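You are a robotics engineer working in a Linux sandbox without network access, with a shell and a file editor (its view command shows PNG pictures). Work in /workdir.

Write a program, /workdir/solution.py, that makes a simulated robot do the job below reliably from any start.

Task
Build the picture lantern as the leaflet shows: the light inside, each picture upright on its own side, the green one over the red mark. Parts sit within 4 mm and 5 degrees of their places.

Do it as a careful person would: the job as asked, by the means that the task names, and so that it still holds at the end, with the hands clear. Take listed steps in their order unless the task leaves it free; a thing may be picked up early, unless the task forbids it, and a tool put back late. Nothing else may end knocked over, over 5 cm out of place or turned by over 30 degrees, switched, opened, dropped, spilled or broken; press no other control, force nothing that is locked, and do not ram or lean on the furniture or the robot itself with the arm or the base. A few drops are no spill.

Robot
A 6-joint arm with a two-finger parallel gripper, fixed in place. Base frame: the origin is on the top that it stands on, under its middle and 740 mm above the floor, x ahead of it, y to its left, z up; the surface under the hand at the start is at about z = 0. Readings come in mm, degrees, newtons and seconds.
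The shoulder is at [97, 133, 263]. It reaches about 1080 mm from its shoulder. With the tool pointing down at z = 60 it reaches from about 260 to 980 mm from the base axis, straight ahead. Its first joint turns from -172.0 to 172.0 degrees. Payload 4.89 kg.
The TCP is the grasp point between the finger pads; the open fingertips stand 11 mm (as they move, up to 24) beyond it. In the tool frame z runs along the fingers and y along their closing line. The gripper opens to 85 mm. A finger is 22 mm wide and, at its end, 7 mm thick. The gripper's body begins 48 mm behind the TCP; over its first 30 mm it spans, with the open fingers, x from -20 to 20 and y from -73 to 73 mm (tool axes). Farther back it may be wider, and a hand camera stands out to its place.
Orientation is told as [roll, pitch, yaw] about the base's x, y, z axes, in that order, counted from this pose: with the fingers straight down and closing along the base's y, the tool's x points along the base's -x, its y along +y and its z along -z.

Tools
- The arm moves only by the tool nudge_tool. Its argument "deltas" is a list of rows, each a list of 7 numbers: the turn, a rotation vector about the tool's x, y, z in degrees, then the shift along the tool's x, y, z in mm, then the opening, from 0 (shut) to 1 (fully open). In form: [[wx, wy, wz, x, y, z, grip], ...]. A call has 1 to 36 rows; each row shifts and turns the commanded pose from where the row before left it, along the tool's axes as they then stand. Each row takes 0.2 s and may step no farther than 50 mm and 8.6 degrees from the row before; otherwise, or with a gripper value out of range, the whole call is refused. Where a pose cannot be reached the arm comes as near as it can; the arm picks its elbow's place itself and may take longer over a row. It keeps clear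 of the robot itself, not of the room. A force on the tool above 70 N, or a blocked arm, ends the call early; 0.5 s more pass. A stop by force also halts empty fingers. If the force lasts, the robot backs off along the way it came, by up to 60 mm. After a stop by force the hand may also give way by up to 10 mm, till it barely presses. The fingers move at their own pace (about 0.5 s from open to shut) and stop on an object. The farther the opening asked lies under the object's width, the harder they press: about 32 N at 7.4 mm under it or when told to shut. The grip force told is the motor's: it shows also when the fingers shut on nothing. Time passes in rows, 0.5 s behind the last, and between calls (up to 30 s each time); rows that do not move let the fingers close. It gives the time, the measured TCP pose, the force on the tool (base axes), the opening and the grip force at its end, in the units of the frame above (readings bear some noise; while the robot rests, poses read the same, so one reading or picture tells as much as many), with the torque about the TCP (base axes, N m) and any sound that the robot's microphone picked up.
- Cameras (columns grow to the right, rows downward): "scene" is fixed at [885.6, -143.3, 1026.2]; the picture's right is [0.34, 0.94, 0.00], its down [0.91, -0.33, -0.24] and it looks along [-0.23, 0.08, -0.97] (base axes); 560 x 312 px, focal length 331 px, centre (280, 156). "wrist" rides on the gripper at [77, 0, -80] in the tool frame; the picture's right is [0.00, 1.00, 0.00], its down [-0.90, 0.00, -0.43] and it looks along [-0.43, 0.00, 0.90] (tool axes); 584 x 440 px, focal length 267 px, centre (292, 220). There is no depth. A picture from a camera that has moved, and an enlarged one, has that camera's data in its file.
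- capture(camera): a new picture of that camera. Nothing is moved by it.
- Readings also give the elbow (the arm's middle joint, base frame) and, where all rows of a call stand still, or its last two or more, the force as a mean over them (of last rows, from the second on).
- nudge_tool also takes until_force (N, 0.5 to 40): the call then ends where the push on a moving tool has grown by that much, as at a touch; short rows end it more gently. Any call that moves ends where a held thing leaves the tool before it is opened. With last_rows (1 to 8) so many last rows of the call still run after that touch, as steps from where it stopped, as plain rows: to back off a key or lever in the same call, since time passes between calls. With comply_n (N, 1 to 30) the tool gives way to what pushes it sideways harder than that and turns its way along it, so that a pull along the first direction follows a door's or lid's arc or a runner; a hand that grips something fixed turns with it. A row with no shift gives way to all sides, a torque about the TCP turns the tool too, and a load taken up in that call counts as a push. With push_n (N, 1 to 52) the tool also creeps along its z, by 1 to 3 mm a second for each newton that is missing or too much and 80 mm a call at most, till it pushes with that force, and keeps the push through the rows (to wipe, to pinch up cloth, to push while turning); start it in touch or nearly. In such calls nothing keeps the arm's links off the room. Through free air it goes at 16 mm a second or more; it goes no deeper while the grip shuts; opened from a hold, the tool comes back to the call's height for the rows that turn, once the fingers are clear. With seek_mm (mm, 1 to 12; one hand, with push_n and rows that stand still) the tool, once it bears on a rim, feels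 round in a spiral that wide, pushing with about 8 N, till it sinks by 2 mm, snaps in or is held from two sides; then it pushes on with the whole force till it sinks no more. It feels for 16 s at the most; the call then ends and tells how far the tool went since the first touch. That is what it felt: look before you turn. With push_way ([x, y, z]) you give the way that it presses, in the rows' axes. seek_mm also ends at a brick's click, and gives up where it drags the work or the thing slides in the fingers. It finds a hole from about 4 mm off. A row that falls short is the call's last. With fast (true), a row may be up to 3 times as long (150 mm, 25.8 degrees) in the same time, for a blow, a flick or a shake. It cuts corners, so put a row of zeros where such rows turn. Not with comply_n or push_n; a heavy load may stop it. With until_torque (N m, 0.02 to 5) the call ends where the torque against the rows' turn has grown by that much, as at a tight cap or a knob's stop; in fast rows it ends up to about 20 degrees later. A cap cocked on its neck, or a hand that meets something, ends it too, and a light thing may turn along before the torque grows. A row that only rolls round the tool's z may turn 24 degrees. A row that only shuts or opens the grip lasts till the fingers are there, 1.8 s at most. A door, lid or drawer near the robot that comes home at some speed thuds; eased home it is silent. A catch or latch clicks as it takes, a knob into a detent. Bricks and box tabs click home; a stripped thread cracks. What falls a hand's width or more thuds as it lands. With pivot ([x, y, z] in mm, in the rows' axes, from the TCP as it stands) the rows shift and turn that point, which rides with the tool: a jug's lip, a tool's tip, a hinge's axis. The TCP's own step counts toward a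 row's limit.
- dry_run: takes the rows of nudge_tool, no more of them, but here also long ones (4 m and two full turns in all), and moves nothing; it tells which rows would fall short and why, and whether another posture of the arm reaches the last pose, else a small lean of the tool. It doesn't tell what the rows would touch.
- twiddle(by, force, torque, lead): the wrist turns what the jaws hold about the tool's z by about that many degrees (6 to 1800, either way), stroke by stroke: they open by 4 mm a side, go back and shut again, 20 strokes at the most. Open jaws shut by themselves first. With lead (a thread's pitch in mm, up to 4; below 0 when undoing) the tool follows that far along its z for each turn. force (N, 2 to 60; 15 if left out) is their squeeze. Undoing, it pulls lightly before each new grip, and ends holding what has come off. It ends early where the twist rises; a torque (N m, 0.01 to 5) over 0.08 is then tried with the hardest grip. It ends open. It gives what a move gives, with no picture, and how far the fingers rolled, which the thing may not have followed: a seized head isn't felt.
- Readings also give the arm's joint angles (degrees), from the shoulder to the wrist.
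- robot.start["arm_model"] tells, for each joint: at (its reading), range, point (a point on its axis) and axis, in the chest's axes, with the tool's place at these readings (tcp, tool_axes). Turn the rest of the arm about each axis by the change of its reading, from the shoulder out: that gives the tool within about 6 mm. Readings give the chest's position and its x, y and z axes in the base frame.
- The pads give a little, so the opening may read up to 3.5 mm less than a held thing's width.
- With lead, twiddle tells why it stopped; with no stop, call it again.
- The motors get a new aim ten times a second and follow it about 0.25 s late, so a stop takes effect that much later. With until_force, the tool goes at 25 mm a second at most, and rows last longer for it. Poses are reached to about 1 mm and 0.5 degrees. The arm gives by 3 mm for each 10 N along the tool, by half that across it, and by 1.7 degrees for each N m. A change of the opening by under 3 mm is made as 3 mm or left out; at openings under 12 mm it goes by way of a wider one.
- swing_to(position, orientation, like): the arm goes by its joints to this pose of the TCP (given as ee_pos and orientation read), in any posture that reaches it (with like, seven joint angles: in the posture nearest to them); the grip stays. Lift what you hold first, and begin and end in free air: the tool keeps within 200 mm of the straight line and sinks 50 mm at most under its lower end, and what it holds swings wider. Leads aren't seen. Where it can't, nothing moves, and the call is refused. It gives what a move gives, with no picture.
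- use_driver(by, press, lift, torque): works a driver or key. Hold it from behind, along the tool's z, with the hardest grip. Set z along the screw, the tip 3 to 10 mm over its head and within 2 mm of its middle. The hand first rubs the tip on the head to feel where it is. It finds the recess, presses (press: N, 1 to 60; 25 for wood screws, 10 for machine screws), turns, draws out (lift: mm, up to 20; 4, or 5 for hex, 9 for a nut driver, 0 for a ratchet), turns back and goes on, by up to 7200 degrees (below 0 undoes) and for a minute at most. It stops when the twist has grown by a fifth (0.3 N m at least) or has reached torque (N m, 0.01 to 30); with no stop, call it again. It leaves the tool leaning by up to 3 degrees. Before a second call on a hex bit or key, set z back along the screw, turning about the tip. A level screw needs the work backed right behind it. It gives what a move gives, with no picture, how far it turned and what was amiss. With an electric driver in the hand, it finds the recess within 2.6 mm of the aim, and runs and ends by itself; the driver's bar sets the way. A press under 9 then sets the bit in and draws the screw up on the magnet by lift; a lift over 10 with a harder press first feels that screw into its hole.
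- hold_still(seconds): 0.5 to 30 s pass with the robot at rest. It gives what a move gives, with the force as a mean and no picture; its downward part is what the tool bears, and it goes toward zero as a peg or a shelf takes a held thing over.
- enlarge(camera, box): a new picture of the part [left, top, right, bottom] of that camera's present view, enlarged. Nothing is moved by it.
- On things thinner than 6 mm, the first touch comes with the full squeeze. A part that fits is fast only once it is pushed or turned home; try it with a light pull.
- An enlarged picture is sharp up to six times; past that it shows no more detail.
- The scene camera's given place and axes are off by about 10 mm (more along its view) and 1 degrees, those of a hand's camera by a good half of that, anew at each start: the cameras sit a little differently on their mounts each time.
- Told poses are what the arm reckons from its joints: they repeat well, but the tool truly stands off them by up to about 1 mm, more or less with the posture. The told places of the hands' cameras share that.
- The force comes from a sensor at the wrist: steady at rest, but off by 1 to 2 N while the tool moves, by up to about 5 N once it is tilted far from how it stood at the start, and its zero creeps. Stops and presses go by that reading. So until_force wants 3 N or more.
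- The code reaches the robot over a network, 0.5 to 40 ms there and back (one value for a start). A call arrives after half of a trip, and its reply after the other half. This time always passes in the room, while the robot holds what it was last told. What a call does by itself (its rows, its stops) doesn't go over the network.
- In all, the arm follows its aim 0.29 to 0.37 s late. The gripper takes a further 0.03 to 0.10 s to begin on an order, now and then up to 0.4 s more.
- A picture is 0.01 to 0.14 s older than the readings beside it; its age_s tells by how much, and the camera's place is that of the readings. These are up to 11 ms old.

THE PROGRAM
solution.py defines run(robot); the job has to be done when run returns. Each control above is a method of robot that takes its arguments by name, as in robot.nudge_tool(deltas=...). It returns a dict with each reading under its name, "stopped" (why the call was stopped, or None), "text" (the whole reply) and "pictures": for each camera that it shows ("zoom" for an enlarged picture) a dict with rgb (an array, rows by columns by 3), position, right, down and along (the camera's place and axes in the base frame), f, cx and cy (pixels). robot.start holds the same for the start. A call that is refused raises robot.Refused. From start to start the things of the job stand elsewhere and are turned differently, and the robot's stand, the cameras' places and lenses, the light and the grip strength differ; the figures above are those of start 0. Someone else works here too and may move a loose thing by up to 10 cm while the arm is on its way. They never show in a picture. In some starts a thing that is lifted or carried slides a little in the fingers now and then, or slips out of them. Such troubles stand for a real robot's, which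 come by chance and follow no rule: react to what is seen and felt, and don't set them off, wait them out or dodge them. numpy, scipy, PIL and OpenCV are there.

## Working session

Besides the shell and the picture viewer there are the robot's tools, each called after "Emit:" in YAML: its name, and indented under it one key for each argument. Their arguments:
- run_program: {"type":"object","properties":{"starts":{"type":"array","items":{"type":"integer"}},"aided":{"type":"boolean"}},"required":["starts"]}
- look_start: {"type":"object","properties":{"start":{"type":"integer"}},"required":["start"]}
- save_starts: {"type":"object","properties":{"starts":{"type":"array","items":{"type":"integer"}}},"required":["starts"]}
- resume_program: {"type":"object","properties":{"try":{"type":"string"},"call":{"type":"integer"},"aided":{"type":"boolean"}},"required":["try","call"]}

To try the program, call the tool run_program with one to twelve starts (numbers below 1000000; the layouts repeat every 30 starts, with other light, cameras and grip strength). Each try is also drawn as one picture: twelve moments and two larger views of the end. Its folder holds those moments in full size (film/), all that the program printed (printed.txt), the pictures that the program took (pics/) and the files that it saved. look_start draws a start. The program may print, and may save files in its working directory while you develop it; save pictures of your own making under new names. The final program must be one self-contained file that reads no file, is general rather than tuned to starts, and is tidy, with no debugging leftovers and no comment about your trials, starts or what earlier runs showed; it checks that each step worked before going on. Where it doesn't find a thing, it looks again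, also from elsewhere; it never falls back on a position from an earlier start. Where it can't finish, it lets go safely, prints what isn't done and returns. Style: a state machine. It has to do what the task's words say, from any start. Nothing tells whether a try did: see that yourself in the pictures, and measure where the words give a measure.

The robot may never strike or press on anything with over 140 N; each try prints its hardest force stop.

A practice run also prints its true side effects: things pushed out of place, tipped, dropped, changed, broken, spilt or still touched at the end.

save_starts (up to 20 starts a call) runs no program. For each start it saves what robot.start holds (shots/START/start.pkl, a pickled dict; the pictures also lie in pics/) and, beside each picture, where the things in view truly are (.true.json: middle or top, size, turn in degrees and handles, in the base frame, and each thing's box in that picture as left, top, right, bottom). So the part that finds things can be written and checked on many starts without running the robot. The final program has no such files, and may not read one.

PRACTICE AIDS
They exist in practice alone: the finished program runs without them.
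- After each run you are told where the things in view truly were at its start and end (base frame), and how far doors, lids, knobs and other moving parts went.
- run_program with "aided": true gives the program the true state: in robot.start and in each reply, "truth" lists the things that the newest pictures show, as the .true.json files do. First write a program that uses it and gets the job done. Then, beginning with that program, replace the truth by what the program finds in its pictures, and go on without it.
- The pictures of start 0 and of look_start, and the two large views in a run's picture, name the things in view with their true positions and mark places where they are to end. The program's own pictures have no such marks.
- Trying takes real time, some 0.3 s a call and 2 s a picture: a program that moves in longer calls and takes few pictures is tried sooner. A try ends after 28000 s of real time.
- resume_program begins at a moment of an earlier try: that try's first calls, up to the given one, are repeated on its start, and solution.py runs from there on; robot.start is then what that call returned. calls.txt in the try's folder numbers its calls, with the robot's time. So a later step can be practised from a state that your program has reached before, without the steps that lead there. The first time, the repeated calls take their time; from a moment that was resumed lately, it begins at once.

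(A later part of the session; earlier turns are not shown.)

```bash
cd /workdir && grep -H "slots" runs/027*/trace.txt | cut -c1-80; for d in runs/027*; do echo $d $(sed -n '/^TELL_PICTURES/,$p' $d/trace.txt | grep -m3 "fit" | awk '{print $3,$5,$7}'); done; sed -n '/^SURVEY/,$p' runs/027_start1024/trace.txt | grep -v merits | grep -v "LIGHT\|ROOF" | head -40 | cut -c1-200; head -20 runs/027_start89/trace.txt | cut -c1-160;  for d in runs/027*; do echo $d $(sed -n '1,/^MOVE_LEAFLET/p' $d/trace.txt | grep  "fit" | awk '$7>0.69{print $2,$5,$7,"|"}'); done
```

```text
runs/027_start1008/trace.txt:  slots [23, -69, 69, -23] 
runs/027_start1017/trace.txt:  slots [23, -69, 69, -23] 
runs/027_start1028/trace.txt:  slots [23, -69, 69, -23] 
runs/027_start1034/trace.txt:  slots [23, -69, 69, -23] 
runs/027_start1043/trace.txt:  slots [23, -69, 69, -23] 
runs/027_start1044/trace.txt:  slots [23, -69, 69, -23] 
runs/027_start1083/trace.txt:  slots [23, -69, 69, -23] 
runs/027_start1091/trace.txt:  slots [23, -69, 69, -23] 
runs/027_start82/trace.txt:  slots [23, -69, 69, -23] 
runs/027_start86/trace.txt:  slots [23, -69, 69, -23] 
runs/027_start89/trace.txt:  slots [23, -69, 69, -23] 
runs/027_start1008 TRAY 1.00 0.73
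runs/027_start1017 TRAY 1.00 0.77
runs/027_start1024 TRAY 1.00 0.77 TRAY 1.00 0.79 TRAY 1.00 1.00
runs/027_start1028 TRAY 1.00 0.75
runs/027_start1034 TRAY 1.00 0.73
runs/027_start1043 TRAY 1.00 0.73
runs/027_start1044 TRAY 1.00 0.76
runs/027_start1083 TRAY 1.00 0.77
runs/027_start1091 TRAY 1.00 0.76
runs/027_start82 TRAY 1.00 0.76
runs/027_start86 TRAY 1.00 0.77
runs/027_start89 TRAY 1.00 0.75
SURVEY  call 30
  #32 28 rows  [558.9 104.6 513.2] [  0.   -3.9 -52.5] F [ 0.1 -0.1 -0.3] op 84.7 t 70  
    fit v12 TRAY seen 1.00 sup 1.00 mer 0.96 d [ 6.1  3.3  0.   0.   0.  -0.7] at [ 443.4 -167.9    0. ] yaw 45.5 tilt 0.0
    fit v12 TRAY seen 1.00 sup 0.76 mer 0.67 d [-7.5 -1.9  0.   0.   0.   3.1] at [857.1 264.2   0. ] yaw 42.8 tilt 0.0
    fit v12 TRAY seen 1.00 sup 0.11 mer 0.10 d [ 6.5  1.2  0.   0.   0.  -0.1] at [856.3 224.4   0. ] yaw 132.2 tilt 0.0
    fit v12 TRAY seen 1.00 sup 0.09 mer 0.09 d [-9.1 -8.3  0.   0.   0.  -0.4] at [ 493.9 -165.7    0. ] yaw 131.8 tilt 0.0
TELL_PICTURES  call 33
  #34 13 rows  [773.9 383.2 424. ] [  0.1  -0.1 -47.1] F [-0.5 -0.6  0.3] op 84.7 t 74  
    fit v13 TRAY seen 1.00 sup 0.77 mer 0.70 d [ 0.1  0.6  0.   0.   0.  -0.1] at [856.7 264.7   0. ] yaw 42.6 tilt 0.0
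  #36 26 rows  [849.2 184.  423.8] [  0.    0.  132.6] F [0.1 0.5 0.2] op 84.7 t 80  
    fit v14 TRAY seen 1.00 sup 0.79 mer 0.64 d [-1.1  0.7  0.   0.   0.  -0. ] at [855.4 264.4   0. ] yaw 42.6 tilt 0.0
SURVEY  call 37
  #39 28 rows  [558.1 105.2 512.6] [ -0.3  -4.1 -52.6] F [0.4 0.3 0.1] op 84.7 t 86  
    fit v15 TRAY seen 1.00 sup 1.00 mer 0.96 d [ 7.3 -0.4  0.   0.   0.  -0.8] at [ 443.6 -167.9    0. ] yaw 45.5 tilt 0.0
    fit v15 TRAY seen 1.00 sup 0.76 mer 0.67 d [-7.6 -1.8  0.   0.   0.   3.2] at [856.9 264.2   0. ] yaw 42.8 tilt 0.0
    fit v15 TRAY seen 1.00 sup 0.53 mer 0.48 d [ 7.6 -7.   0.   0.   0.  -0.8] at [ 472. -139.    0.] yaw 45.5 tilt 0.0
    fit v15 TRAY seen 1.00 sup 0.39 mer 0.36 d [ 1.2 -7.2  0.   0.   0.  -6.2] at [815.4 266.6   0. ] yaw 132.6 tilt 0.0
TELL_PICTURES  call 40
  #41 13 rows  [774.2 382.6 424.1] [  0.1  -0.2 -47.3] F [ 0.1 -0.2  0.2] op 84.7 t 90  
    fit v16 TRAY seen 1.00 sup 0.77 mer 0.73 d [-0.   0.2  0.   0.   0.  -0.2] at [856.7 264.3   0. ] yaw 42.6 tilt 0.0
  #43 26 rows  [849.7 183.5 424.1] [  0.   -0.1 132.5] F [ 0.   0.5 -0.3] op 84.7 t 96  
    fit v17 TRAY seen 1.00 sup 0.79 mer 0.66 d [-0.8  1.1  0.   0.   0.  -0. ] at [855.4 264.6   0. ] yaw 42.6 tilt 0.0
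SURVEY  call 44
  #46 28 rows  [557.6 104.5 513. ] [ -0.1  -4.1 -52.4] F [ 0.2  0.3 -0.1] op 84.7 t 103  
    fit v18 TRAY seen 1.00 sup 1.00 mer 0.96 d [ 4.1  0.1  0.   0.   0.  -0.8] at [ 444.4 -166.5    0. ] yaw 45.5 tilt 0.0
    fit v18 TRAY seen 1.00 sup 0.78 mer 0.69 d [-2.5  2.   0.   0.   0.  -0.2] at [858.4 265.2   0. ] yaw 42.8 tilt 0.0
    fit v18 TRAY seen 1.00 sup 0.09 mer 0.08 d [0.7 8.6 0.  0.  0.  3.4] at [ 475.  -171.8    0. ] yaw 137.8 tilt 0.0
    fit v18 TRAY seen 1.00 sup 0.15 mer 0.13 d [  3.1 -11.7   0.    0.    0.    1.9] at [868.2 230.6   0. ] yaw 134.1 tilt 0.0
TELL_PICTURES  call 47
  #48 13 rows  [773.4 383.  424.1] [  0.2  -0.1 -47.4] F [ 0.3 -0.3 -0.3] op 84.7 t 107  
    fit v19 TRAY seen 1.00 sup 0.76 mer 0.73 d [-1.6  0.5  0.   0.   0.  -0.2] at [856.9 264.5   0. ] yaw 42.6 tilt 0.0
  #50 26 rows  [848.7 183.7 424.3] [ -0.2   0.  132.4] F [ 0.1  0.1 -0.1] op 84.7 t 113  
    fit v20 TRAY seen 1.00 sup 0.81 mer 0.61 d [-1.   1.1  0.   0.   0.  -0. ] at [855.4 264.6   0. ] yaw 42.6 tilt 0.0
SURVEY  call 51
  #53 28 rows  [557.8 104.5 513.1] [  0.1  -4.  -52.2] F [ 0.2 -0.1  0. ] op 84.7 t 119  
    fit v21 TRAY seen 1.00 sup 1.00 mer 0.98 d [ 6.9 -0.2  0.   0.   0.  -0.8] at [ 443.2 -168.1    0. ] yaw 45.5 tilt 0.0
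    fit v21 TRAY seen 1.00 sup 0.76 mer 0.66 d [-4.4  2.3  0.   0.   0.  -0.2] at [856.8 264.1   0. ] yaw 42.8 tilt 0.0
    fit v21 TRAY seen 1.00 sup 0.09 mer 0.09 d [11.1  2.7  0.   0.   0.  -2.5] at [852.1 226.8   0. ] yaw 129.7 tilt 0.0
    fit v21 TRAY seen 1.00 sup 0.55 mer 0.49 d [-3.  -3.3  0.   0.   0.   2.5] at [ 471.7 -139.     0. ] yaw 45.5 tilt 0.0
TELL_PICTURES  call 54
FIND_LEAFLET  call 0
  #2 20 rows  [437.8 332.9 599.9] [  -0.2   -0.2 -108.9] F [-0.2 -0.4 -0.1] op 85.2 t 10  
    fit v1 LEAFLET seen 0.80 sup 1.00 mer 0.98 d [ 7.4 -1.1 -2.2 -0.  -0.1  1.1] at [305.7 264.9  -2.2] yaw 50.2 tilt 0.1
    fit v1 LEAFLET seen 0.70 sup 0.61 mer 0.52 d [ 5.1  1.5  1.4  0.1 -0.4  1.1] at [422.2 404.9   1.4] yaw 50.2 tilt 0.5
  #4 14 rows  [437.7 332.8 599.6] [ -0.1   0.  -19. ] F [0.4 0.  0.3] op 85.2 t 14  
    fit v2 LEAFLET seen 0.82 sup 0.97 mer 0.82 d [ 3.4  4.9  3.8 -0.9  0.2  1. ] at [298.5 265.7   3.8] yaw 50.1 tilt 0.9
  #6 15 rows  [437.8 332.9 599.4] [ 0.  -0.1 70.7] F [ 0.3  0.1 -0.2] op 85.2 t 19  
    fit v3 LEAFLET seen 0.62 sup 1.00 mer 0.99 d [-1.1 -0.2 -0.4  0.6  0.3  1.1] at [299.4 259.   -0.4] yaw 50.2 tilt 0.6
    fit v3 LEAFLET seen 0.74 sup 0.63 mer 0.62 d [-0.1  7.4 -3.1  0.4 -0.   1.1] at [354.3 324.8  -3.1] yaw 50.2 tilt 0.4
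    fit v3 LEAFLET seen 0.74 sup 0.32 mer 0.22 d [ 4.7  0.3  3.4 -0.2  0.2  0.6] at [824.1 237.7   3.4] yaw -32.0 tilt 0.2
  #8 15 rows  [437.8 333.  599.8] [  0.   -0.1 160.8] F [ 0.6  0.2 -0.3] op 85.2 t 23  
    fit v4 LEAFLET seen 0.92 sup 1.00 mer 0.97 d [ 3.4 -4.7 -0.4  0.4  0.   1.1] at [305.8 259.5  -0.4] yaw 50.2 tilt 0.4
    fit v4 LEAFLET seen 0.52 sup 0.44 mer 0.32 d [-2.6  7.8 12.6  0.1  1.3  1.6] at [-107.1  -95.8   12.6] yaw 42.5 tilt 1.3
    fit v4 LEAFLET seen 1.00 sup 0.34 mer 0.27 d [-7.7  1.6 12.4 -1.1 -1.8  0.3] at [304.6 186.4  12.4] yaw -114.1 tilt 2.1
  #10 8 rows  [426.  269.7 430.5] [  0.1   5.  140.3] F [ 0.9 -0.1  0.9] op 85.2 t 26  
    fit v5 LEAFLET seen 0.76 sup 1.00 mer 0.96 d [-3.   3.1 -2.   0.5  0.1 -0. ] at [305.1 258.7  -2. ] yaw 50.2 tilt 0.5
    fit v5 LEAFLET seen 0.73 sup 0.18 mer 0.14 d [ -1.4   3.6 -10.8   0.1  -0.2   1.5] at [226.3 221.2 -10.8] yaw 35.7 tilt 0.2
    fit v5 LEAFLET seen 0.62 sup 0.28 mer 0.19 d [-0.1  0.4  5.9 -0.1  0.1  0.2] at [189.  284.    5.9] yaw 66.4 tilt 0.1
MOVE_LEAFLET  call 11
  #12 18 rows  [303.1 390.2 312.3] [-30.1   0.1  50.2] F [0.2 0.2 1.1] op 60.0 t 31  
runs/027_start1008 v1 0.83 1.00 | v2 0.72 1.00 | v3 0.67 1.00 | v4 0.88 1.00 | v5 0.74 1.00 |
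runs/027_start1017 v1 0.83 1.00 | v2 0.64 1.00 | v3 0.70 1.00 | v4 0.82 1.00 | v4 0.57 0.77 | v5 0.74 1.00 |
runs/027_start1024 v1 0.73 1.00 | v2 0.47 0.78 | v3 0.91 1.00 | v4 0.68 1.00 | v5 0.74 1.00 |
runs/027_start1028 v1 0.66 1.00 | v3 0.54 1.00 | v4 0.44 0.95 | v5 0.75 1.00 |
runs/027_start1034 v1 0.69 1.00 | v3 0.96 1.00 | v3 0.72 0.71 | v4 0.68 1.00 | v4 0.44 0.93 | v5 0.75 1.00 |
runs/027_start1043 v1 1.00 1.00 | v2 0.69 1.00 | v3 0.93 0.88 | v4 0.86 1.00 | v5 0.75 1.00 |
runs/027_start1044 v1 0.77 1.00 | v2 0.70 1.00 | v4 0.83 1.00 | v5 0.74 1.00 |
runs/027_start1083 v1 0.79 1.00 | v2 0.54 1.00 | v3 0.68 1.00 | v4 0.76 1.00 | v5 0.73 1.00 |
runs/027_start1091 v1 0.86 0.95 | v3 0.98 0.98 | v4 0.61 1.00 | v5 0.75 1.00 |
runs/027_start82 v1 0.80 0.97 | v2 0.87 0.98 | v3 0.60 1.00 | v3 0.74 0.72 | v4 0.95 1.00 | v5 0.75 1.00 |
runs/027_start86 v1 0.69 1.00 | v3 0.56 0.97 | v4 0.43 1.00 | v5 0.73 1.00 |
runs/027_start89 v1 0.80 1.00 | v2 0.82 0.97 | v3 0.62 1.00 | v4 0.92 1.00 | v5 0.76 1.00 |
```

```bash
cd /workdir; ls; ls dev runs | head -120; wc -l src/*.py; cat dev/build.sh
```

```text
__pycache__
dev
pics
runs
shots
solution.py
src
start0
dev:
K.pkl
K_old.pkl
build.sh
cal0.py
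collect.py
extra.py
first.py
force.py
fv.py
fv2.py
harness.py
hooks.py
inhand.py
k0.npy
lastv.py
lay.py
leaf0.py
leafs.py
lib0.py
list.py
load.py
m.png
m1.png
m2.png
mont.py
multi.py
old1
puck.pkl
refit.py
resume.py
rv.py
scenes0.png
scenes1.png
scenes2.png
seats.py
showlog.py
showx.py
stats.py
sub.py
summ.py
t1.py
t10.py
t11.py
t12.py
t13.py
t14.py
t15.py
t16.py
t17.py
t18.py
t19.py
t2.py
t20.py
t21.py
t22.py
t23.py
t24.py
t25.py
t26.py
t27.py
t28.py
t29.py
t3.py
t30.py
t31.py
t32.py
t33.py
t4.py
t5.py
t6.py
t7.py
t8.py
t9.py
tints.pkl
vis0.py

runs:
002_start1
004_start20
005_start0
006_start0
007_start0
008_start12
008_start19
008_start5
008_start9
009_start12
009_start19
009_start9
010_start12
010_start2
010_start20
011_start12
011_start14
011_start2
011_start23
011_start27
011_start29
011_start3
011_start5
012_start12
013_start30
013_start37
013_start49
013_start55
014_start31
014_start32
014_start33
014_start34
014_start35
014_start36
014_start38
014_start39
014_start40
014_start41
015_start42
015_start43
015_start44
015_start45
  145 src/a_head.py
  205 src/b_arm.py
  412 src/c_vision.py
  242 src/d_things.py
  153 src/e_plan.py
  569 src/f_task.py
 1726 total
#!/bin/sh
cd /workdir
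if [ "$1" = final ]; then cat src/*.py > solution.py; else cat src/*.py dev/hooks.py $1 > solution.py; fi
python3 -m py_compile solution.py && wc -l solution.py
```

```bash
cd /workdir; cat src/a_head.py src/b_arm.py
```

```text
"""Builds the picture lantern: light, four posts, four pictures, roof.

Lengths are in mm and angles in degrees. Poses are 4 x 4 matrices.
"""
import copy
import itertools
from collections import Counter
from dataclasses import dataclass, replace
from enum import Enum, auto

import cv2
import numpy as np
from scipy.ndimage import gaussian_filter1d, maximum_filter1d
from scipy.optimize import linear_sum_assignment
from scipy.spatial.transform import Rotation

X, Y, Z = np.eye(3)
FINGERS_DOWN = np.diag([-1.0, 1.0, -1.0, 1.0])
FULL_OPENING = 85.0


class Trouble(Exception):
    """A step did not work out."""


# ---------------------------------------------------------------- geometry

def pose(at=(0, 0, 0), yaw=0.0, pitch=0.0, roll=0.0):
    result = np.eye(4)
    result[:3, :3] = Rotation.from_euler('ZYX', [yaw, pitch, roll], degrees=True).as_matrix()
    result[:3, 3] = at
    return result


def hand_pose(at, yaw, pitch=0.0, roll=0.0):
    return pose(at, yaw, pitch, roll) @ FINGERS_DOWN


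def screw(values):
    """The pose made of a shift and a rotation vector."""
    result = np.eye(4)
    result[:3, :3] = cv2.Rodrigues(np.radians(np.asarray(values[3:6], float)))[0]
    result[:3, 3] = values[:3]
    return result


def screws(values):
    """A stack of poses, from rows of a shift and a rotation vector."""
    result = np.tile(np.eye(4), (len(values), 1, 1))
    result[:, :3, :3] = Rotation.from_rotvec(values[:, 3:], degrees=True).as_matrix()
    result[:, :3, 3] = values[:, :3]
    return result


def unscrew(frame):
    return np.r_[frame[:3, 3], Rotation.from_matrix(frame[:3, :3]).as_rotvec(degrees=True)]


def inverse(frame):
    return np.linalg.inv(frame)


def carry(frame, points):
    return np.asarray(points) @ frame[:3, :3].T + frame[:3, 3]


def carry_each(frames, points):
    return points @ frames[:, :3, :3].swapaxes(1, 2) + frames[:, None, :3, 3]


def shifted(frame, by):
    result = frame.copy()
    result[:3, 3] += by
    return result


def lifted(frame, height):
    return shifted(frame, Z * (height - frame[2, 3]))


def place_of(frame):
    return frame[:3, 3].copy()


def yaw_of(frame):
    return np.degrees(np.arctan2(frame[1, 0], frame[0, 0]))


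def tilt_of(frame):
    return np.degrees(np.arccos(np.clip(frame[2, 2], -1, 1)))


def heading(angle):
    return np.array([np.cos(np.radians(angle)), np.sin(np.radians(angle)), 0.0])


def bearing(vector):
    return np.degrees(np.arctan2(vector[1], vector[0]))


def nearest(angle, to, period=360.0):
    return to + (angle - to + period / 2) % period - period / 2


def at_height(point, height):
    return np.array([point[0], point[1], height], float)


def upright(frame, height=0.0):
    return pose(at_height(place_of(frame), height), yaw_of(frame))


def length(vector):
    return float(np.linalg.norm(vector))


def unit(vector):
    return vector / length(vector)


def grid(*axes):
    return np.stack(np.meshgrid(*axes, indexing='ij'), -1).reshape(-1, len(axes)).astype(float)


def span(reach, step):
    count = int(np.ceil(reach / step))
    return np.arange(-count, count + 1) * float(step)


def block(half_x, half_y, low, high):
    return grid((-half_x, half_x), (-half_y, half_y), (low, high))


def gap(boxes, others, most=20.0):
    """How far apart two sets of boxes are at least, up to most; each box is given by its corners as in block."""
    apart = np.maximum(boxes.min(1)[:, None] - others.max(1), others.min(1) - boxes.max(1)[:, None]).max(2)
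    pairs = [side[index] for side, index in zip((boxes, others), np.nonzero(apart < most))]
    edges = [side[:, (4, 2, 1)] - side[:, :1] for side in pairs]
    axes = np.hstack(edges + [np.cross(edges[0][:, :, None], edges[1][:, None]).reshape(-1, 9, 3)])
    sizes = np.linalg.norm(axes, axis=2)
    first, second = (side @ axes.swapaxes(1, 2) for side in pairs)
    along = np.maximum(first.min(1) - second.max(1), second.min(1) - first.max(1)) / np.maximum(sizes, 1e-3)
    return np.where(sizes > 1e-3, along, -np.inf).max(1).min(initial=most)


# --------------------------------------------------------------------- arm

def fingertip_reach(opening):
    """How far the fingertips, which swing on links, stand beyond the TCP."""
    return float(np.sqrt(57.0 ** 2 - (opening / 2 - 5.9) ** 2) - 32.7)


def hand_solids(opening, margin=0.0):
    """Convex pieces that cover the gripper in a picture, in the tool frame."""
    inner, tip = opening / 2 - margin, fingertip_reach(opening) + margin
    solids = [block(38, 45, -100, -62 + margin)]
    for side in (-1, 1):
        pad = grid((-12, 12), (inner, opening / 2 + 9 + margin), (tip, tip - 40))
        links = np.vstack([grid((-14, 14), (inner + 5, opening / 2 + 21 + margin), (tip - 18,)),
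                           grid((-20, 20), (inner + 2, opening / 2 + 33 + margin), (tip - 44,)),
                           grid((-20, 20), (5, 75), (-65,))])
        solids += [pad * (1, side, 1), links * (1, side, 1)]
    return solids


def hand_boxes(opening):
    """Boxes that hold the gripper and its camera, in the tool frame."""
    half, tip = opening / 2, fingertip_reach(opening)
    finger = [grid((-11, 11), (half, half + 8), (-48, tip)), grid((-14, 14), (half + 5, half + 20), (-48, tip - 18)),
              grid((-20, 20), (0, half + 32), (-48, min(tip - 42, -24)))]
    body = [block(20, 73, -78, -48), block(45, 73, -200, -78), grid((0, 100), (-30, 30), (-130, -60))]
    return np.array(finger + [box * (1, -1, 1) for box in finger] + body)


class Arm:
    """Moves the tool to poses in the base frame and keeps the newest readings."""

    ROW_TIME = 0.2
    ROWS_PER_CALL = 36
    TURN_PER_ROW = 7.5
    MOST_TWIST = 165.0
    TOOL_LENGTH = 242.0
    WRIST_OFFSET = 100.0
    STRETCH = 808.0  # of upper arm and forearm, with the elbow still a little bent

    def __init__(self, robot):
        self.robot = robot
        points = np.array(robot.start['arm_model']['point'], float)
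        axes = np.array(robot.start['arm_model']['axis'], float)
        self.shoulder = points[0] + robot.start['chest position']
        self.sideways = (points[-1] - points[0]) @ axes[1]
        self.zero = np.zeros(3)
        self.take(robot.start)
        self.aim = self.pose.copy()
        self.asked_opening = FULL_OPENING

    def take(self, reply):
        roll, pitch, yaw = reply['orientation']
        self.pose = hand_pose(self.zero + reply['ee_pos'], yaw, pitch, roll)
        self.joints = reply['joint angles']
        self.opening = reply['opening']
        self.force = np.array(reply['force'], float)
        self.text = reply['text']
        self.stopped = reply['stopped']

    def shift_zero(self, by):
        self.zero, self.pose, self.aim = self.zero + by, shifted(self.pose, by), shifted(self.aim, by)

    @property
    def place(self):
        return place_of(self.pose)

    @property
    def frame(self):
        return self.pose

    def swing(self, tool):
        """The first joint's angle with the tool at this pose."""
        wrist = carry(tool, -self.TOOL_LENGTH * Z) - self.shoulder
        return bearing(wrist) - np.degrees(np.arcsin(min(1.0, self.sideways / length(wrist[:2]))))

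    def angles(self, tool):
        """Yaw, pitch and roll; the yaw is counted so that the wrist stays within its range."""
        angles = Rotation.from_matrix((tool @ FINGERS_DOWN)[:3, :3]).as_euler('ZYX', degrees=True)
        angles[0] = nearest(angles[0], self.swing(tool))
        return angles

    def wrist(self, tool):
        """The frame at the tool's root, with x towards the forearm's end and y along the elbow's axis."""
        across = heading(self.swing(tool) + 90)
        back = unit(np.cross(across, tool[:3, 2]))
        frame = pose(carry(tool, -self.TOOL_LENGTH * Z))
        frame[:3, :3] = np.column_stack([back, across, np.cross(back, across)])
        return frame

    def twist(self, tool):
        """How far the last joint is turned from the middle of its range."""
        return np.degrees(np.arccos(np.clip(self.wrist(tool)[:3, 0] @ tool[:3, 0], -1, 1)))

    def overreach(self, tool):
        """How much too far from the shoulder the pose is."""
        forearm = carry(self.wrist(tool), (self.WRIST_OFFSET, -self.sideways, 0)) - self.shoulder
        return length(forearm[:2]) - np.sqrt(self.STRETCH ** 2 - forearm[2] ** 2)

    def drawn_in(self, tool, leeway=0.0):
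        """The pose, moved towards the shoulder as far as it takes to reach it."""
        return shifted(tool, -heading(self.swing(tool)) * max(0, self.overreach(tool) - leeway))

    def boxes(self, tool, opening):
        """Boxes that hold the hand and the wrist."""
        joints = [block(55, 55, -55, 55), grid((45, 155), (-self.sideways - 50, 55), (-55, 55))]
        return np.vstack([carry(tool, hand_boxes(opening)), carry(self.wrist(tool), joints)])

    def path(self, start, goal, speed):
        first, last = self.angles(start), self.angles(goal)
        way = place_of(goal) - place_of(start)
        turn = max(length(last - first), length(unscrew(inverse(start) @ goal)[3:]))
        count = max(1, int(np.ceil(max(length(way) / (speed * self.ROW_TIME), turn / self.TURN_PER_ROW))))
        weights = np.ones(count)
        if count > 1 and speed > 60:
            weights = np.r_[0.5, np.ones(count - 1), 0.5]
        leeway = max(0, self.overreach(start), self.overreach(goal)) + 1
        return [self.drawn_in(hand_pose(place_of(start) + share * way, *(first + share * (last - first))), leeway)
                for share in np.cumsum(weights) / weights.sum()]

    def rows(self, poses):
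        steps = [unscrew(inverse(before) @ after) for before, after in zip([self.aim] + poses, poses)]
        return [[float(v) for v in (*step[3:], *step[:3], self.asked_opening / FULL_OPENING)] for step in steps]

    def send(self, poses, **options):
        """Runs one call through these poses; tells whether it ran to its end."""
        start = self.aim
        self.take(self.robot.nudge_tool(deltas=self.rows(poses), **options))
        miss = unscrew(inverse(poses[-1]) @ self.pose)
        if self.stopped and "on the row's line" in self.stopped:
            way = place_of(poses[-1]) - place_of(start)
            self.aim = shifted(start, way * ((self.place - place_of(start)) @ way) / max(way @ way, 1e-9))
        elif self.stopped or 'out of reach' in self.text or length(miss[:3]) > 12 or length(miss[3:]) > 3:
            self.aim = self.pose.copy()
        else:
            free = length(self.force) < 3.5
            self.aim = poses[-1] @ screw(miss * (0.15 if free else 0.0))
            return True
        return False

    def reaches(self, *goals):
        """Whether the arm can go by way of these poses."""
        if max(map(self.twist, goals)) > self.MOST_TWIST:
            return False
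        poses = []
        for start, goal in zip((self.aim,) + goals, goals):
            poses += self.path(start, goal, 500)[::-6][::-1]
        try:
            return 'every row is in reach' in self.robot.dry_run(deltas=self.rows(poses))['text']
        except self.robot.Refused:
            return False

    def move(self, *goals, speed=180.0):
        """Goes through free air by way of these poses, and comes to rest."""
        poses = []
        for start, goal in zip((self.aim,) + goals, goals):
            poses += self.path(start, goal, speed)
        poses.append(goals[-1])
        for first in range(0, len(poses), self.ROWS_PER_CALL):
            if not self.send(poses[first:first + self.ROWS_PER_CALL]):
                raise Trouble('a move ended early (%s)' % (self.stopped or 'out of reach'))

    def route(self, goal, height):
        """The way up to a clear height, across, and down to the goal."""
        if length((place_of(goal) - self.place)[:2]) < 25 and length(self.angles(goal) - self.angles(self.aim)) < 15:
            return [goal]
        return [self.drawn_in(lifted(end, height)) for end in (self.aim, goal) if end[2, 3] < height - 1] + [goal]

    def travel(self, goal, height, speed=180.0):
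        self.move(*self.route(goal, height), speed=speed)

    def right_wrist(self, height):
        """Swings a wrist that is turned over, at this height, into the posture that all ways are planned for."""
        if self.joints[5] < 0:
            swing = float(self.swing(self.pose))
            self.take(self.robot.swing_to(position=at_height(self.place, height).tolist(), orientation=[0, 0, swing],
                                          like=[swing, 0, 0, 90, 90, 90, 0]))
            self.aim = self.pose.copy()

    def shift(self, by, speed=100.0):
        self.move(shifted(self.aim, by), speed=speed)

    def rise(self, height, speed=150.0):
        if self.aim[2, 3] < height - 1:
            self.move(self.drawn_in(lifted(self.aim, height)), speed=speed)

    def feel(self, by, force, speed=20.0):
        """Goes straight on until it meets this force; tells whether it met it."""
        poses = self.path(self.aim, shifted(self.aim, by), speed)
        for first in range(0, len(poses), self.ROWS_PER_CALL):
            if not self.send(poses[first:first + self.ROWS_PER_CALL], until_force=force):
                if self.stopped and 'as much as was asked' in self.stopped:
                    return True
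                raise Trouble('a move ended early (%s)' % (self.stopped or 'out of reach'))
        return False

    def steer(self, goal, force, speed=20.0, point=(0, 0, 0)):
        """Feels its way towards the goal, without turning, so that a point of the tool gets to its place there."""
        return self.feel(carry(goal, point) - carry(self.pose, point), force, speed)

    def set_opening(self, opening):
        self.asked_opening = float(np.clip(opening, 0, FULL_OPENING))
        self.send([self.aim])
```

```bash
cd /workdir; cat src/c_vision.py
```

```text
# ------------------------------------------------------------------ vision

# Weights of red, green and blue in which a thing stands out from what lies around it.
DARK, BLACK, RED, GREY, WHITE, PALE = np.float32([(-1.5, 0, 0.75), (-0.5, -0.5, 0), (1, -1, 0), (-1, 0, 1), (0, 0, 1),
                                                  (0.1, 0.45, 0.45)])


def circle(radius, height, count=36):
    return np.array([at_height(radius * heading(angle), height) for angle in np.arange(count) * 360 / count])


def border(half_x, half_y, height, margin=0.0, count=4):
    """Points along a rectangle's sides, set out from them by the margin."""
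    shares = np.linspace(-0.75, 0.75, count)
    return np.vstack([grid((-half_x - margin, half_x + margin), shares * half_y, (height,)),
                      grid(shares * half_x, (-half_y - margin, half_y + margin), (height,))])


def falling(profiles, blur):
    """How steeply half-pixel profiles fall, to the pixel."""
    return -2 * gaussian_filter1d(profiles, 2 * blur, axis=1, order=1, mode='nearest')


@dataclass
class Shape:
    """A convex body, with the tones that show its edges.

    To be searched for, it needs inner points and, for each, as many outer ones from which it stands out in its tone.
    The lower edges of a sunk shape are not to be trusted. A grooved one is alike at both ends.
    """
    corners: np.ndarray
    edge_tones: tuple
    tone: np.ndarray = None
    inner: np.ndarray = None
    outer: np.ndarray = None
    contrast: float = 0.4
    dim: float = 9.0
    period: float = 90.0
    sunk: bool = False
    side_points: int = 1
    grooved: bool = False
    offset: tuple = (0, 0, 0)
    bulk: np.ndarray = None
    boxes: list = None
    lies: bool = False

    def __post_init__(self):
        if self.bulk is None:
            self.bulk = self.corners
        if self.boxes is None:
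            self.boxes = [grid(*zip(self.bulk.min(0), self.bulk.max(0)))]

    @property
    def middle(self):
        return (self.bulk.min(0) + self.bulk.max(0)) / 2

    @property
    def rest(self):
        """How it is turned when it has fallen on the table."""
        return pose(roll=90 * self.lies)

    @property
    def twins(self):
        """The turns after which it is as before."""
        turns = [pose(yaw=yaw) for yaw in np.arange(0, 360, self.period)]
        return turns + [pose(2 * self.middle, roll=180) @ turn for turn in turns if self.grooved]

    def above(self, height):
        """What shows of the shape when it stands this deep in something."""
        return replace(self, corners=np.maximum(self.corners, (-np.inf, -np.inf, height)), sunk=True)


@dataclass
class Match:
    """A fitted pose, the share of its outline that was in view, and the share of that which lay on an edge.

    The merit ranks it among others.
    """
    frame: np.ndarray
    seen: float
    support: float
    merit: float

    def holds(self, support=0.6, seen=0.4):
        return self.support >= support and self.seen >= seen


class View:
    """A picture with its camera and a mask of the pixels that nothing known hides."""

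    def __init__(self, picture, mount=np.eye(4)):
        self.rgb = picture['rgb'].astype(np.float32)
        self.told = pose(picture['position'])
        axes = np.column_stack([picture[name] for name in ('right', 'down', 'along')])
        self.told[:3, :3] = Rotation.from_matrix(axes).as_matrix()
        self.camera = self.told @ mount
        self.focal = picture['f']
        self.centre = np.array([picture['cx'], picture['cy']]) - 0.5
        self.free = np.pad(np.ones(np.subtract(self.rgb.shape[:2], 4), np.uint8), 2)

    def project(self, points, camera=None):
        local = carry(inverse(self.camera if camera is None else camera), points)
        return self.centre + self.focal * local[..., :2] / np.maximum(local[..., 2:], 1.0)

    def behind(self, solids):
        """The same view with these convex things masked."""
        other = copy.copy(self)
        other.free = self.free.copy()
        for solid in solids:
            hull = cv2.convexHull(np.int32(np.clip(self.project(solid), -30000, 30000)))
            cv2.fillConvexPoly(other.free, hull, 0)
        return other

    def pick(self, image, pixels):
        rows = np.clip(np.rint(pixels[..., 1]), 0, image.shape[0] - 1).astype(np.intp)
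        columns = np.clip(np.rint(pixels[..., 0]), 0, image.shape[1] - 1).astype(np.intp)
        return image[rows, columns]

    def shows(self, points):
        return self.pick(self.free, self.project(points)) > 0

    def colours(self, points):
        """Logarithmic colours, whose differences don't depend on exposure or cast."""
        return np.log(self.pick(cv2.blur(self.rgb, (3, 3)), self.project(points)) + 8)

    def scores(self, shape, frames):
        """From -1 to 1: how well the shape stands out at each of these poses."""
        image = np.log(cv2.blur(self.rgb, (3, 3)) + shape.dim) @ shape.tone
        image[self.free == 0] = np.nan
        scores = []
        for some in np.array_split(frames, 1 + len(frames) // 4000):
            inner, outer = (self.pick(image, self.project(carry_each(some, points)))
                            for points in (shape.inner, shape.outer))
            outer = np.fmax.reduce(outer.reshape(len(some), -1, len(shape.inner)), 1)
            votes = np.clip((inner - outer) / shape.contrast, -1, 1)
            scores.append(np.nansum(votes, 1) / np.maximum(np.isfinite(votes).sum(1), 0.7 * len(shape.inner)))
        return np.concatenate(scores)

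    def search(self, shape, around, reach, step, yaws, count=3):
        """The best distinct poses of a standing shape within reach of a point, each with its score."""
        shifts = grid(span(reach, step), span(reach, step), (0,))
        shifts = shifts[np.linalg.norm(shifts, axis=1) <= reach + step / 2]
        moves = screws(np.hstack([shifts, 0 * shifts]))
        table = np.array([self.scores(shape, moves @ pose(around, yaw)) for yaw in yaws])
        found = []
        for _ in range(count):
            near_best = np.argwhere(table >= table.max() - 0.02)
            turn, index = np.unravel_index(table.argmax(), table.shape)
            ties = near_best[np.linalg.norm(shifts[near_best[:, 1]] - shifts[index], axis=1) < 3 * step]
            yaw = np.mean(nearest(np.asarray(yaws)[ties[:, 0]], yaws[turn], shape.period))
            found.append((table.max(), pose(around + shifts[ties[:, 1]].mean(0), yaw)))
            table[:, np.linalg.norm(shifts - shifts[index], axis=1) < 4 * step] = -1
        return found

    def outline(self, shape, frame):
        """Points of the shape along its silhouette, with their outward directions in the picture."""
        pixels = self.project(carry(frame, shape.corners + shape.offset))
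        ring = cv2.convexHull(np.float32(pixels), returnPoints=False).ravel()
        low = shape.corners[:, 2] < shape.corners[:, 2].min() + 0.1
        points, normals = [], []
        for first, second in zip(ring, np.roll(ring, -1)):
            side = pixels[second] - pixels[first]
            if (shape.sunk and low[first] and low[second]) or length(side) < 1:
                continue
            normal = np.array([side[1], -side[0]]) / length(side)
            normal *= np.sign(normal @ (pixels[first] - pixels.mean(0)))
            count = int(np.clip(length(side) / 4, shape.side_points, 24))
            for share in 0.04 + 0.92 * (np.arange(count) + 0.5) / count:
                points.append(shape.corners[first] + share * (shape.corners[second] - shape.corners[first]))
                normals.append(normal)
        points, normals = np.reshape(points, (-1, 3)), np.reshape(normals, (-1, 2))
        if shape.grooved:
            aside = np.abs(points[:, :2]).min(1)
            points[aside < 1.7, :2] = np.clip(points[aside < 1.7, :2], -5, 5)
            plain = (aside < 1.7) | (aside > 4)
            points, normals = points[plain], normals[plain]
        return points + shape.offset, normals

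    def trace(self, shape, frame, reach):
        """Looks across the silhouette, up to reach pixels, for the shape's edge."""
        points, normals = self.outline(shape, frame)
        pixels = self.project(carry(frame, points))
        offsets = span(reach + 8, 0.5)
        across = pixels[:, None] + normals[:, None] * offsets[:, None]
        along = (normals[:, ::-1] * (1, -1))[:, None]
        profile = np.mean([cv2.remap(self.rgb, np.float32(across + side * along), None, cv2.INTER_LINEAR,
                                     borderMode=cv2.BORDER_REPLICATE) for side in (-1, 0, 1)], 0)
        tones = np.transpose(shape.edge_tones)
        fall = falling(profile @ tones, 1)
        relative = np.log(profile + shape.dim) @ tones
        sharpness = maximum_filter1d(falling(relative, 1) - falling(relative, 3.5), 7, axis=1)
        peaks = (fall >= np.roll(fall, 1, 1)) & (fall > np.roll(fall, -1, 1)) & (fall > 2) & (sharpness > 0.015)
        peaks &= ((np.abs(offsets) <= reach) & (self.pick(self.free, across) > 0))[..., None]
        merit = np.where(peaks, sharpness * np.exp(-(offsets[:, None] / reach) ** 2), 0)
        step, tone = merit.max(2).argmax(1), merit.max(1).argmax(1)
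        before, peak, after = (fall[np.arange(len(points)), step + by, tone] for by in (-1, 0, 1))
        offset = offsets[step] + 0.25 * (before - after) / np.minimum(before - 2 * peak + after, -1e-6)
        shown = self.pick(self.free, pixels) > 0
        found = shown & peaks.any((1, 2))
        edge = pixels + normals * offset[:, None]
        facing = np.rint(np.arctan2(*normals.T) * 2 / np.pi).astype(int) % 4
        return Edges(self, points[found], edge[found], normals[found], facing[found],
                     np.bincount(facing[shown], minlength=4), len(points))

    def scale_at(self, frame):
        """Pixels to the mm."""
        return self.focal / length(place_of(frame) - place_of(self.camera))


@dataclass
class Edges:
    """Points of a shape and the edge pixels found for them in one view.

    facing tells to which of the picture's four sides each is turned; shown counts the points in view by side.
    """
    view: View
    points: np.ndarray
    pixels: np.ndarray
    normals: np.ndarray
    facing: np.ndarray
    shown: np.ndarray
    total: int

    def misses(self, frame, camera=None):
        return ((self.view.project(carry(frame, self.points), camera) - self.pixels) * self.normals).sum(1)


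def judge(traced, frame, slack):
    """The Match for a pose; the outline's short sides weigh about as much as its long ones."""
    shown = sum(edges.shown for edges in traced)
    facing = np.concatenate([edges.facing for edges in traced])
    misses = np.concatenate([edges.misses(frame) for edges in traced]) / slack
    weights = (np.minimum(shown, 8) / np.maximum(shown, 1))[facing] / max(np.minimum(shown, 8).sum(), 1)
    seen = shown.sum() / max(sum(edges.total for edges in traced), 1)
    return Match(frame, seen, support=weights @ (np.abs(misses) < 1), merit=weights @ (1 / (1 + 4 * misses ** 2)))


def narrowing(first, last):
    """Search ranges that shrink from the first to the last."""
    return np.geomspace(max(first, last), last, 2 + int(np.log2(max(first / last, 1)) * 1.5))


def robust_solution(misses, values, reach):
    """The values, each of which is expected within 1 of zero, that leave the most misses small."""
    scale = max(0.6, reach / 4)
    steps = np.eye(len(values))
    for _ in range(6):
        miss = misses(values)
        slopes = np.column_stack([(misses(values + 1e-3 * step) - miss) / 1e-3 for step in steps])
        weighted = slopes.T / (scale ** 2 + miss ** 2) / 4
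        values = values - np.linalg.solve(weighted @ slopes + steps, weighted @ miss + values)
    return values


def fit(sights, guess, spread, error, pivot=None):
    """Fits a pose to the edges in pairs of a view and a shape.

    spread gives the freedom of its three shifts and three turns about the pivot, error how far off
    the outline may lie at first.
    """
    pivot = guess if pivot is None else pivot
    spread, rest = np.asarray(spread, float), inverse(pivot) @ guess
    free = np.eye(6)[spread > 0] * spread

    def frame_for(values):
        return pivot @ screw(values @ free) @ rest

    def misses(values):
        frame = frame_for(values)
        return np.concatenate([edges.misses(frame) for edges in traced])

    values = np.zeros(len(free))
    scale = max(view.scale_at(guess @ pose(shape.corners.mean(0))) for view, shape in sights)
    slack = max(1.5, 0.6 * scale)
    for reach in narrowing(error * scale, 1.6 * slack):
        traced = [view.trace(shape, frame_for(values), reach) for view, shape in sights]
        values = robust_solution(misses, values, reach)
    match = judge(traced, frame_for(values), slack)
    return replace(match, merit=match.merit - 0.01 * values @ values)


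def best(matches):
    return max(matches, key=lambda match: match.merit)


def spot(view, shape, around, reach, step, spread, yaws=None, count=3):
    """The matches of a shape within reach of a point, the best first."""
    if yaws is None:
        yaws = np.arange(0, shape.period, np.degrees(1.5 * step / np.abs(shape.corners[:, :2]).max()))
    ranked = []
    for score, guess in view.search(shape, around, reach, step, yaws, count):
        if score > 0.5:
            match = fit([(view, shape)], guess, spread, 1.5 * step)
            score = view.scores(shape, match.frame[None])[0]
            if score > 0.5 and match.holds(0.7):
                ranked.append((-score - match.support, len(ranked), match))
    return [match for *_, match in sorted(ranked)]


def standing_out(views, shape, frames):
    """The score of each pose in the views that show it best."""
    scores = np.sort([view.scores(shape, frames) for view in views], 0)[::-1]
    return np.average(scores, 0, (1, 1, 0.3)[:len(views)])


def hunt(views, shape, around, reach, rise):
    """A dozen poses, the best first, in which a fallen thing stands out in the views.

    They are bred from random poses within reach of a point, with their lowest corner up to rise above it.
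    """
    random = np.random.default_rng(0)
    count = int((20000 + 2 * reach ** 2) * rise / 30)
    middle = pose(shape.middle)
    radius, side, lean, yaw, tilt, lift = random.random((6, count))
    zero = np.zeros(count)
    places = reach * np.sqrt(radius) * [np.cos(2 * np.pi * side), np.sin(2 * np.pi * side)]
    tilts = 95 * tilt ** (3 - 2 * lift) * [np.cos(2 * np.pi * lean), np.sin(2 * np.pi * lean)]
    frames = (pose(around) @ screws(np.c_[places.T, zero, zero, zero, 360 * yaw])
              @ screws(np.c_[zero, zero, zero, tilts.T, zero]) @ shape.rest @ inverse(middle))
    frames[:, 2, 3] += around[2] + rise * lift ** 2 - carry_each(frames, shape.bulk)[..., 2].min(1)

    def rate(frames):
        sunk = np.maximum(0, -3 - carry_each(frames, shape.bulk)[..., 2].min(1))
        return standing_out(views, shape, frames) - sunk / 50

    scores = rate(frames)
    for kept, stride in zip(np.geomspace(600, 12, 20).astype(int), np.geomspace(8, 0.7, 20)):
        parents = frames[np.argsort(-scores)[:kept]]
        brood = 6000 // kept
        steps = stride * random.normal(size=(kept, brood, 6)) * (1, 1, 1, 1.3, 1.3, 1.3)
        steps *= random.random(steps.shape) < 0.6
        steps[:, 0] = 0
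        children = np.repeat(parents, brood, 0) @ middle @ screws(steps.reshape(-1, 6)) @ inverse(middle)
        rated = rate(children)
        fittest = rated.reshape(kept, brood).argmax(1) + brood * np.arange(kept)
        frames, scores = children[fittest], rated[fittest]
    return list(frames[np.argsort(-scores)])


def calibrate(views, shape, frames):
    """How the camera sits on its mount, from several views of one thing that stands on the table.

    frames holds the thing's pose as each view shows it. Gives the mount and the thing's Match.
    """
    free = np.diag([8, 8, 8, 1, 1, 1, 20, 20, 0, 0, 0, 5.0])
    free = free[free.any(1)]
    traced = [view.trace(shape, frame, 4) for view, frame in zip(views, frames)]

    def unpack(values):
        return screw((values @ free)[:6]), upright(frames[0]) @ screw((values @ free)[6:])

    def misses(values):
        mount, frame = unpack(values)
        return np.concatenate([edges.misses(frame, edges.view.told @ mount) for edges in traced])

    values = np.zeros(len(free))
    for reach in (40, 10, 4, 2.5):
        values = robust_solution(misses, values, reach)
        mount, frame = unpack(values)
        for view in views:
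            view.camera = view.told @ mount
        if reach <= 10:
            traced = [view.trace(shape, frame, 4) for view in views]
    return mount, min((judge([edges], frame, 2) for edges in traced), key=lambda match: match.support)


class Eye:
    """The wrist camera."""

    def __init__(self, robot, arm):
        self.robot, self.arm = robot, arm
        self.whole = View(robot.start['pictures']['wrist'])
        self.seat = inverse(arm.pose) @ self.whole.told
        self.mount = np.eye(4)
        self.doubt = 14.0

    def align(self, tools, views):
        """Takes out the level shift between the told places of tool and camera; the newest view comes last."""
        turns = np.vstack([np.hstack([tool[:2, :2], np.eye(2)]) for tool in tools])
        misses = np.concatenate([(view.told - tool @ self.seat)[:2, 3] for tool, view in zip(tools, views)])
        self.arm.shift_zero(at_height(np.linalg.lstsq(turns, misses, rcond=None)[0][2:], 0))
        self.seat = inverse(self.arm.pose) @ views[-1].told

    def viewpoint(self, target, yaw, distance, pitch=0.0, slant=15.0):
        """The tool pose from which the camera sees the target this far off, clear of the fingers."""
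        tool = hand_pose((0, 0, 0), yaw, pitch)
        sight = distance * np.array([-np.sin(np.radians(slant)), 0, np.cos(np.radians(slant))])
        return shifted(tool, target - carry(tool, place_of(self.seat) + sight))

    def lined_up(self, tool, target, slant):
        """The tool pose, moved level and square to its closing line until the camera sees the target at this slant."""
        normal = tool[:3, :3] @ (np.cos(np.radians(slant)), 0, np.sin(np.radians(slant)))
        way = np.cross(tool[:3, 1], Z)
        return shifted(tool, way * (normal @ (target - carry(tool, place_of(self.seat)))) / (normal @ way))

    def look(self, points=None, room=20.0):
        """A new view with the hand masked; it is enlarged on the points, with room around them, if any are given."""
        if points is None:
            picture = self.robot.capture(camera='wrist')['pictures']['wrist']
        else:
            points = np.reshape(points, (-1, 1, 3)) + room * np.vstack([np.eye(3), -np.eye(3)])
            pixels = self.whole.project(points.reshape(-1, 3), self.arm.pose @ self.seat @ self.mount)
            full = np.array(self.whole.rgb.shape[1::-1])
            low, high = np.clip(pixels.min(0), 0, full), np.clip(pixels.max(0), 0, full)
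            size = full * np.clip(np.max((high - low) / full), 0.25, 1)
            corner = np.clip((low + high - size) / 2, 0, full - size)
            box = [int(v) for v in (*corner, *(corner + size))]
            picture = self.robot.enlarge(camera='wrist', box=box)['pictures']['zoom']
        hand = hand_solids(self.arm.opening, self.doubt)
        return View(picture, self.mount).behind(carry(self.arm.pose, solid) for solid in hand)
```

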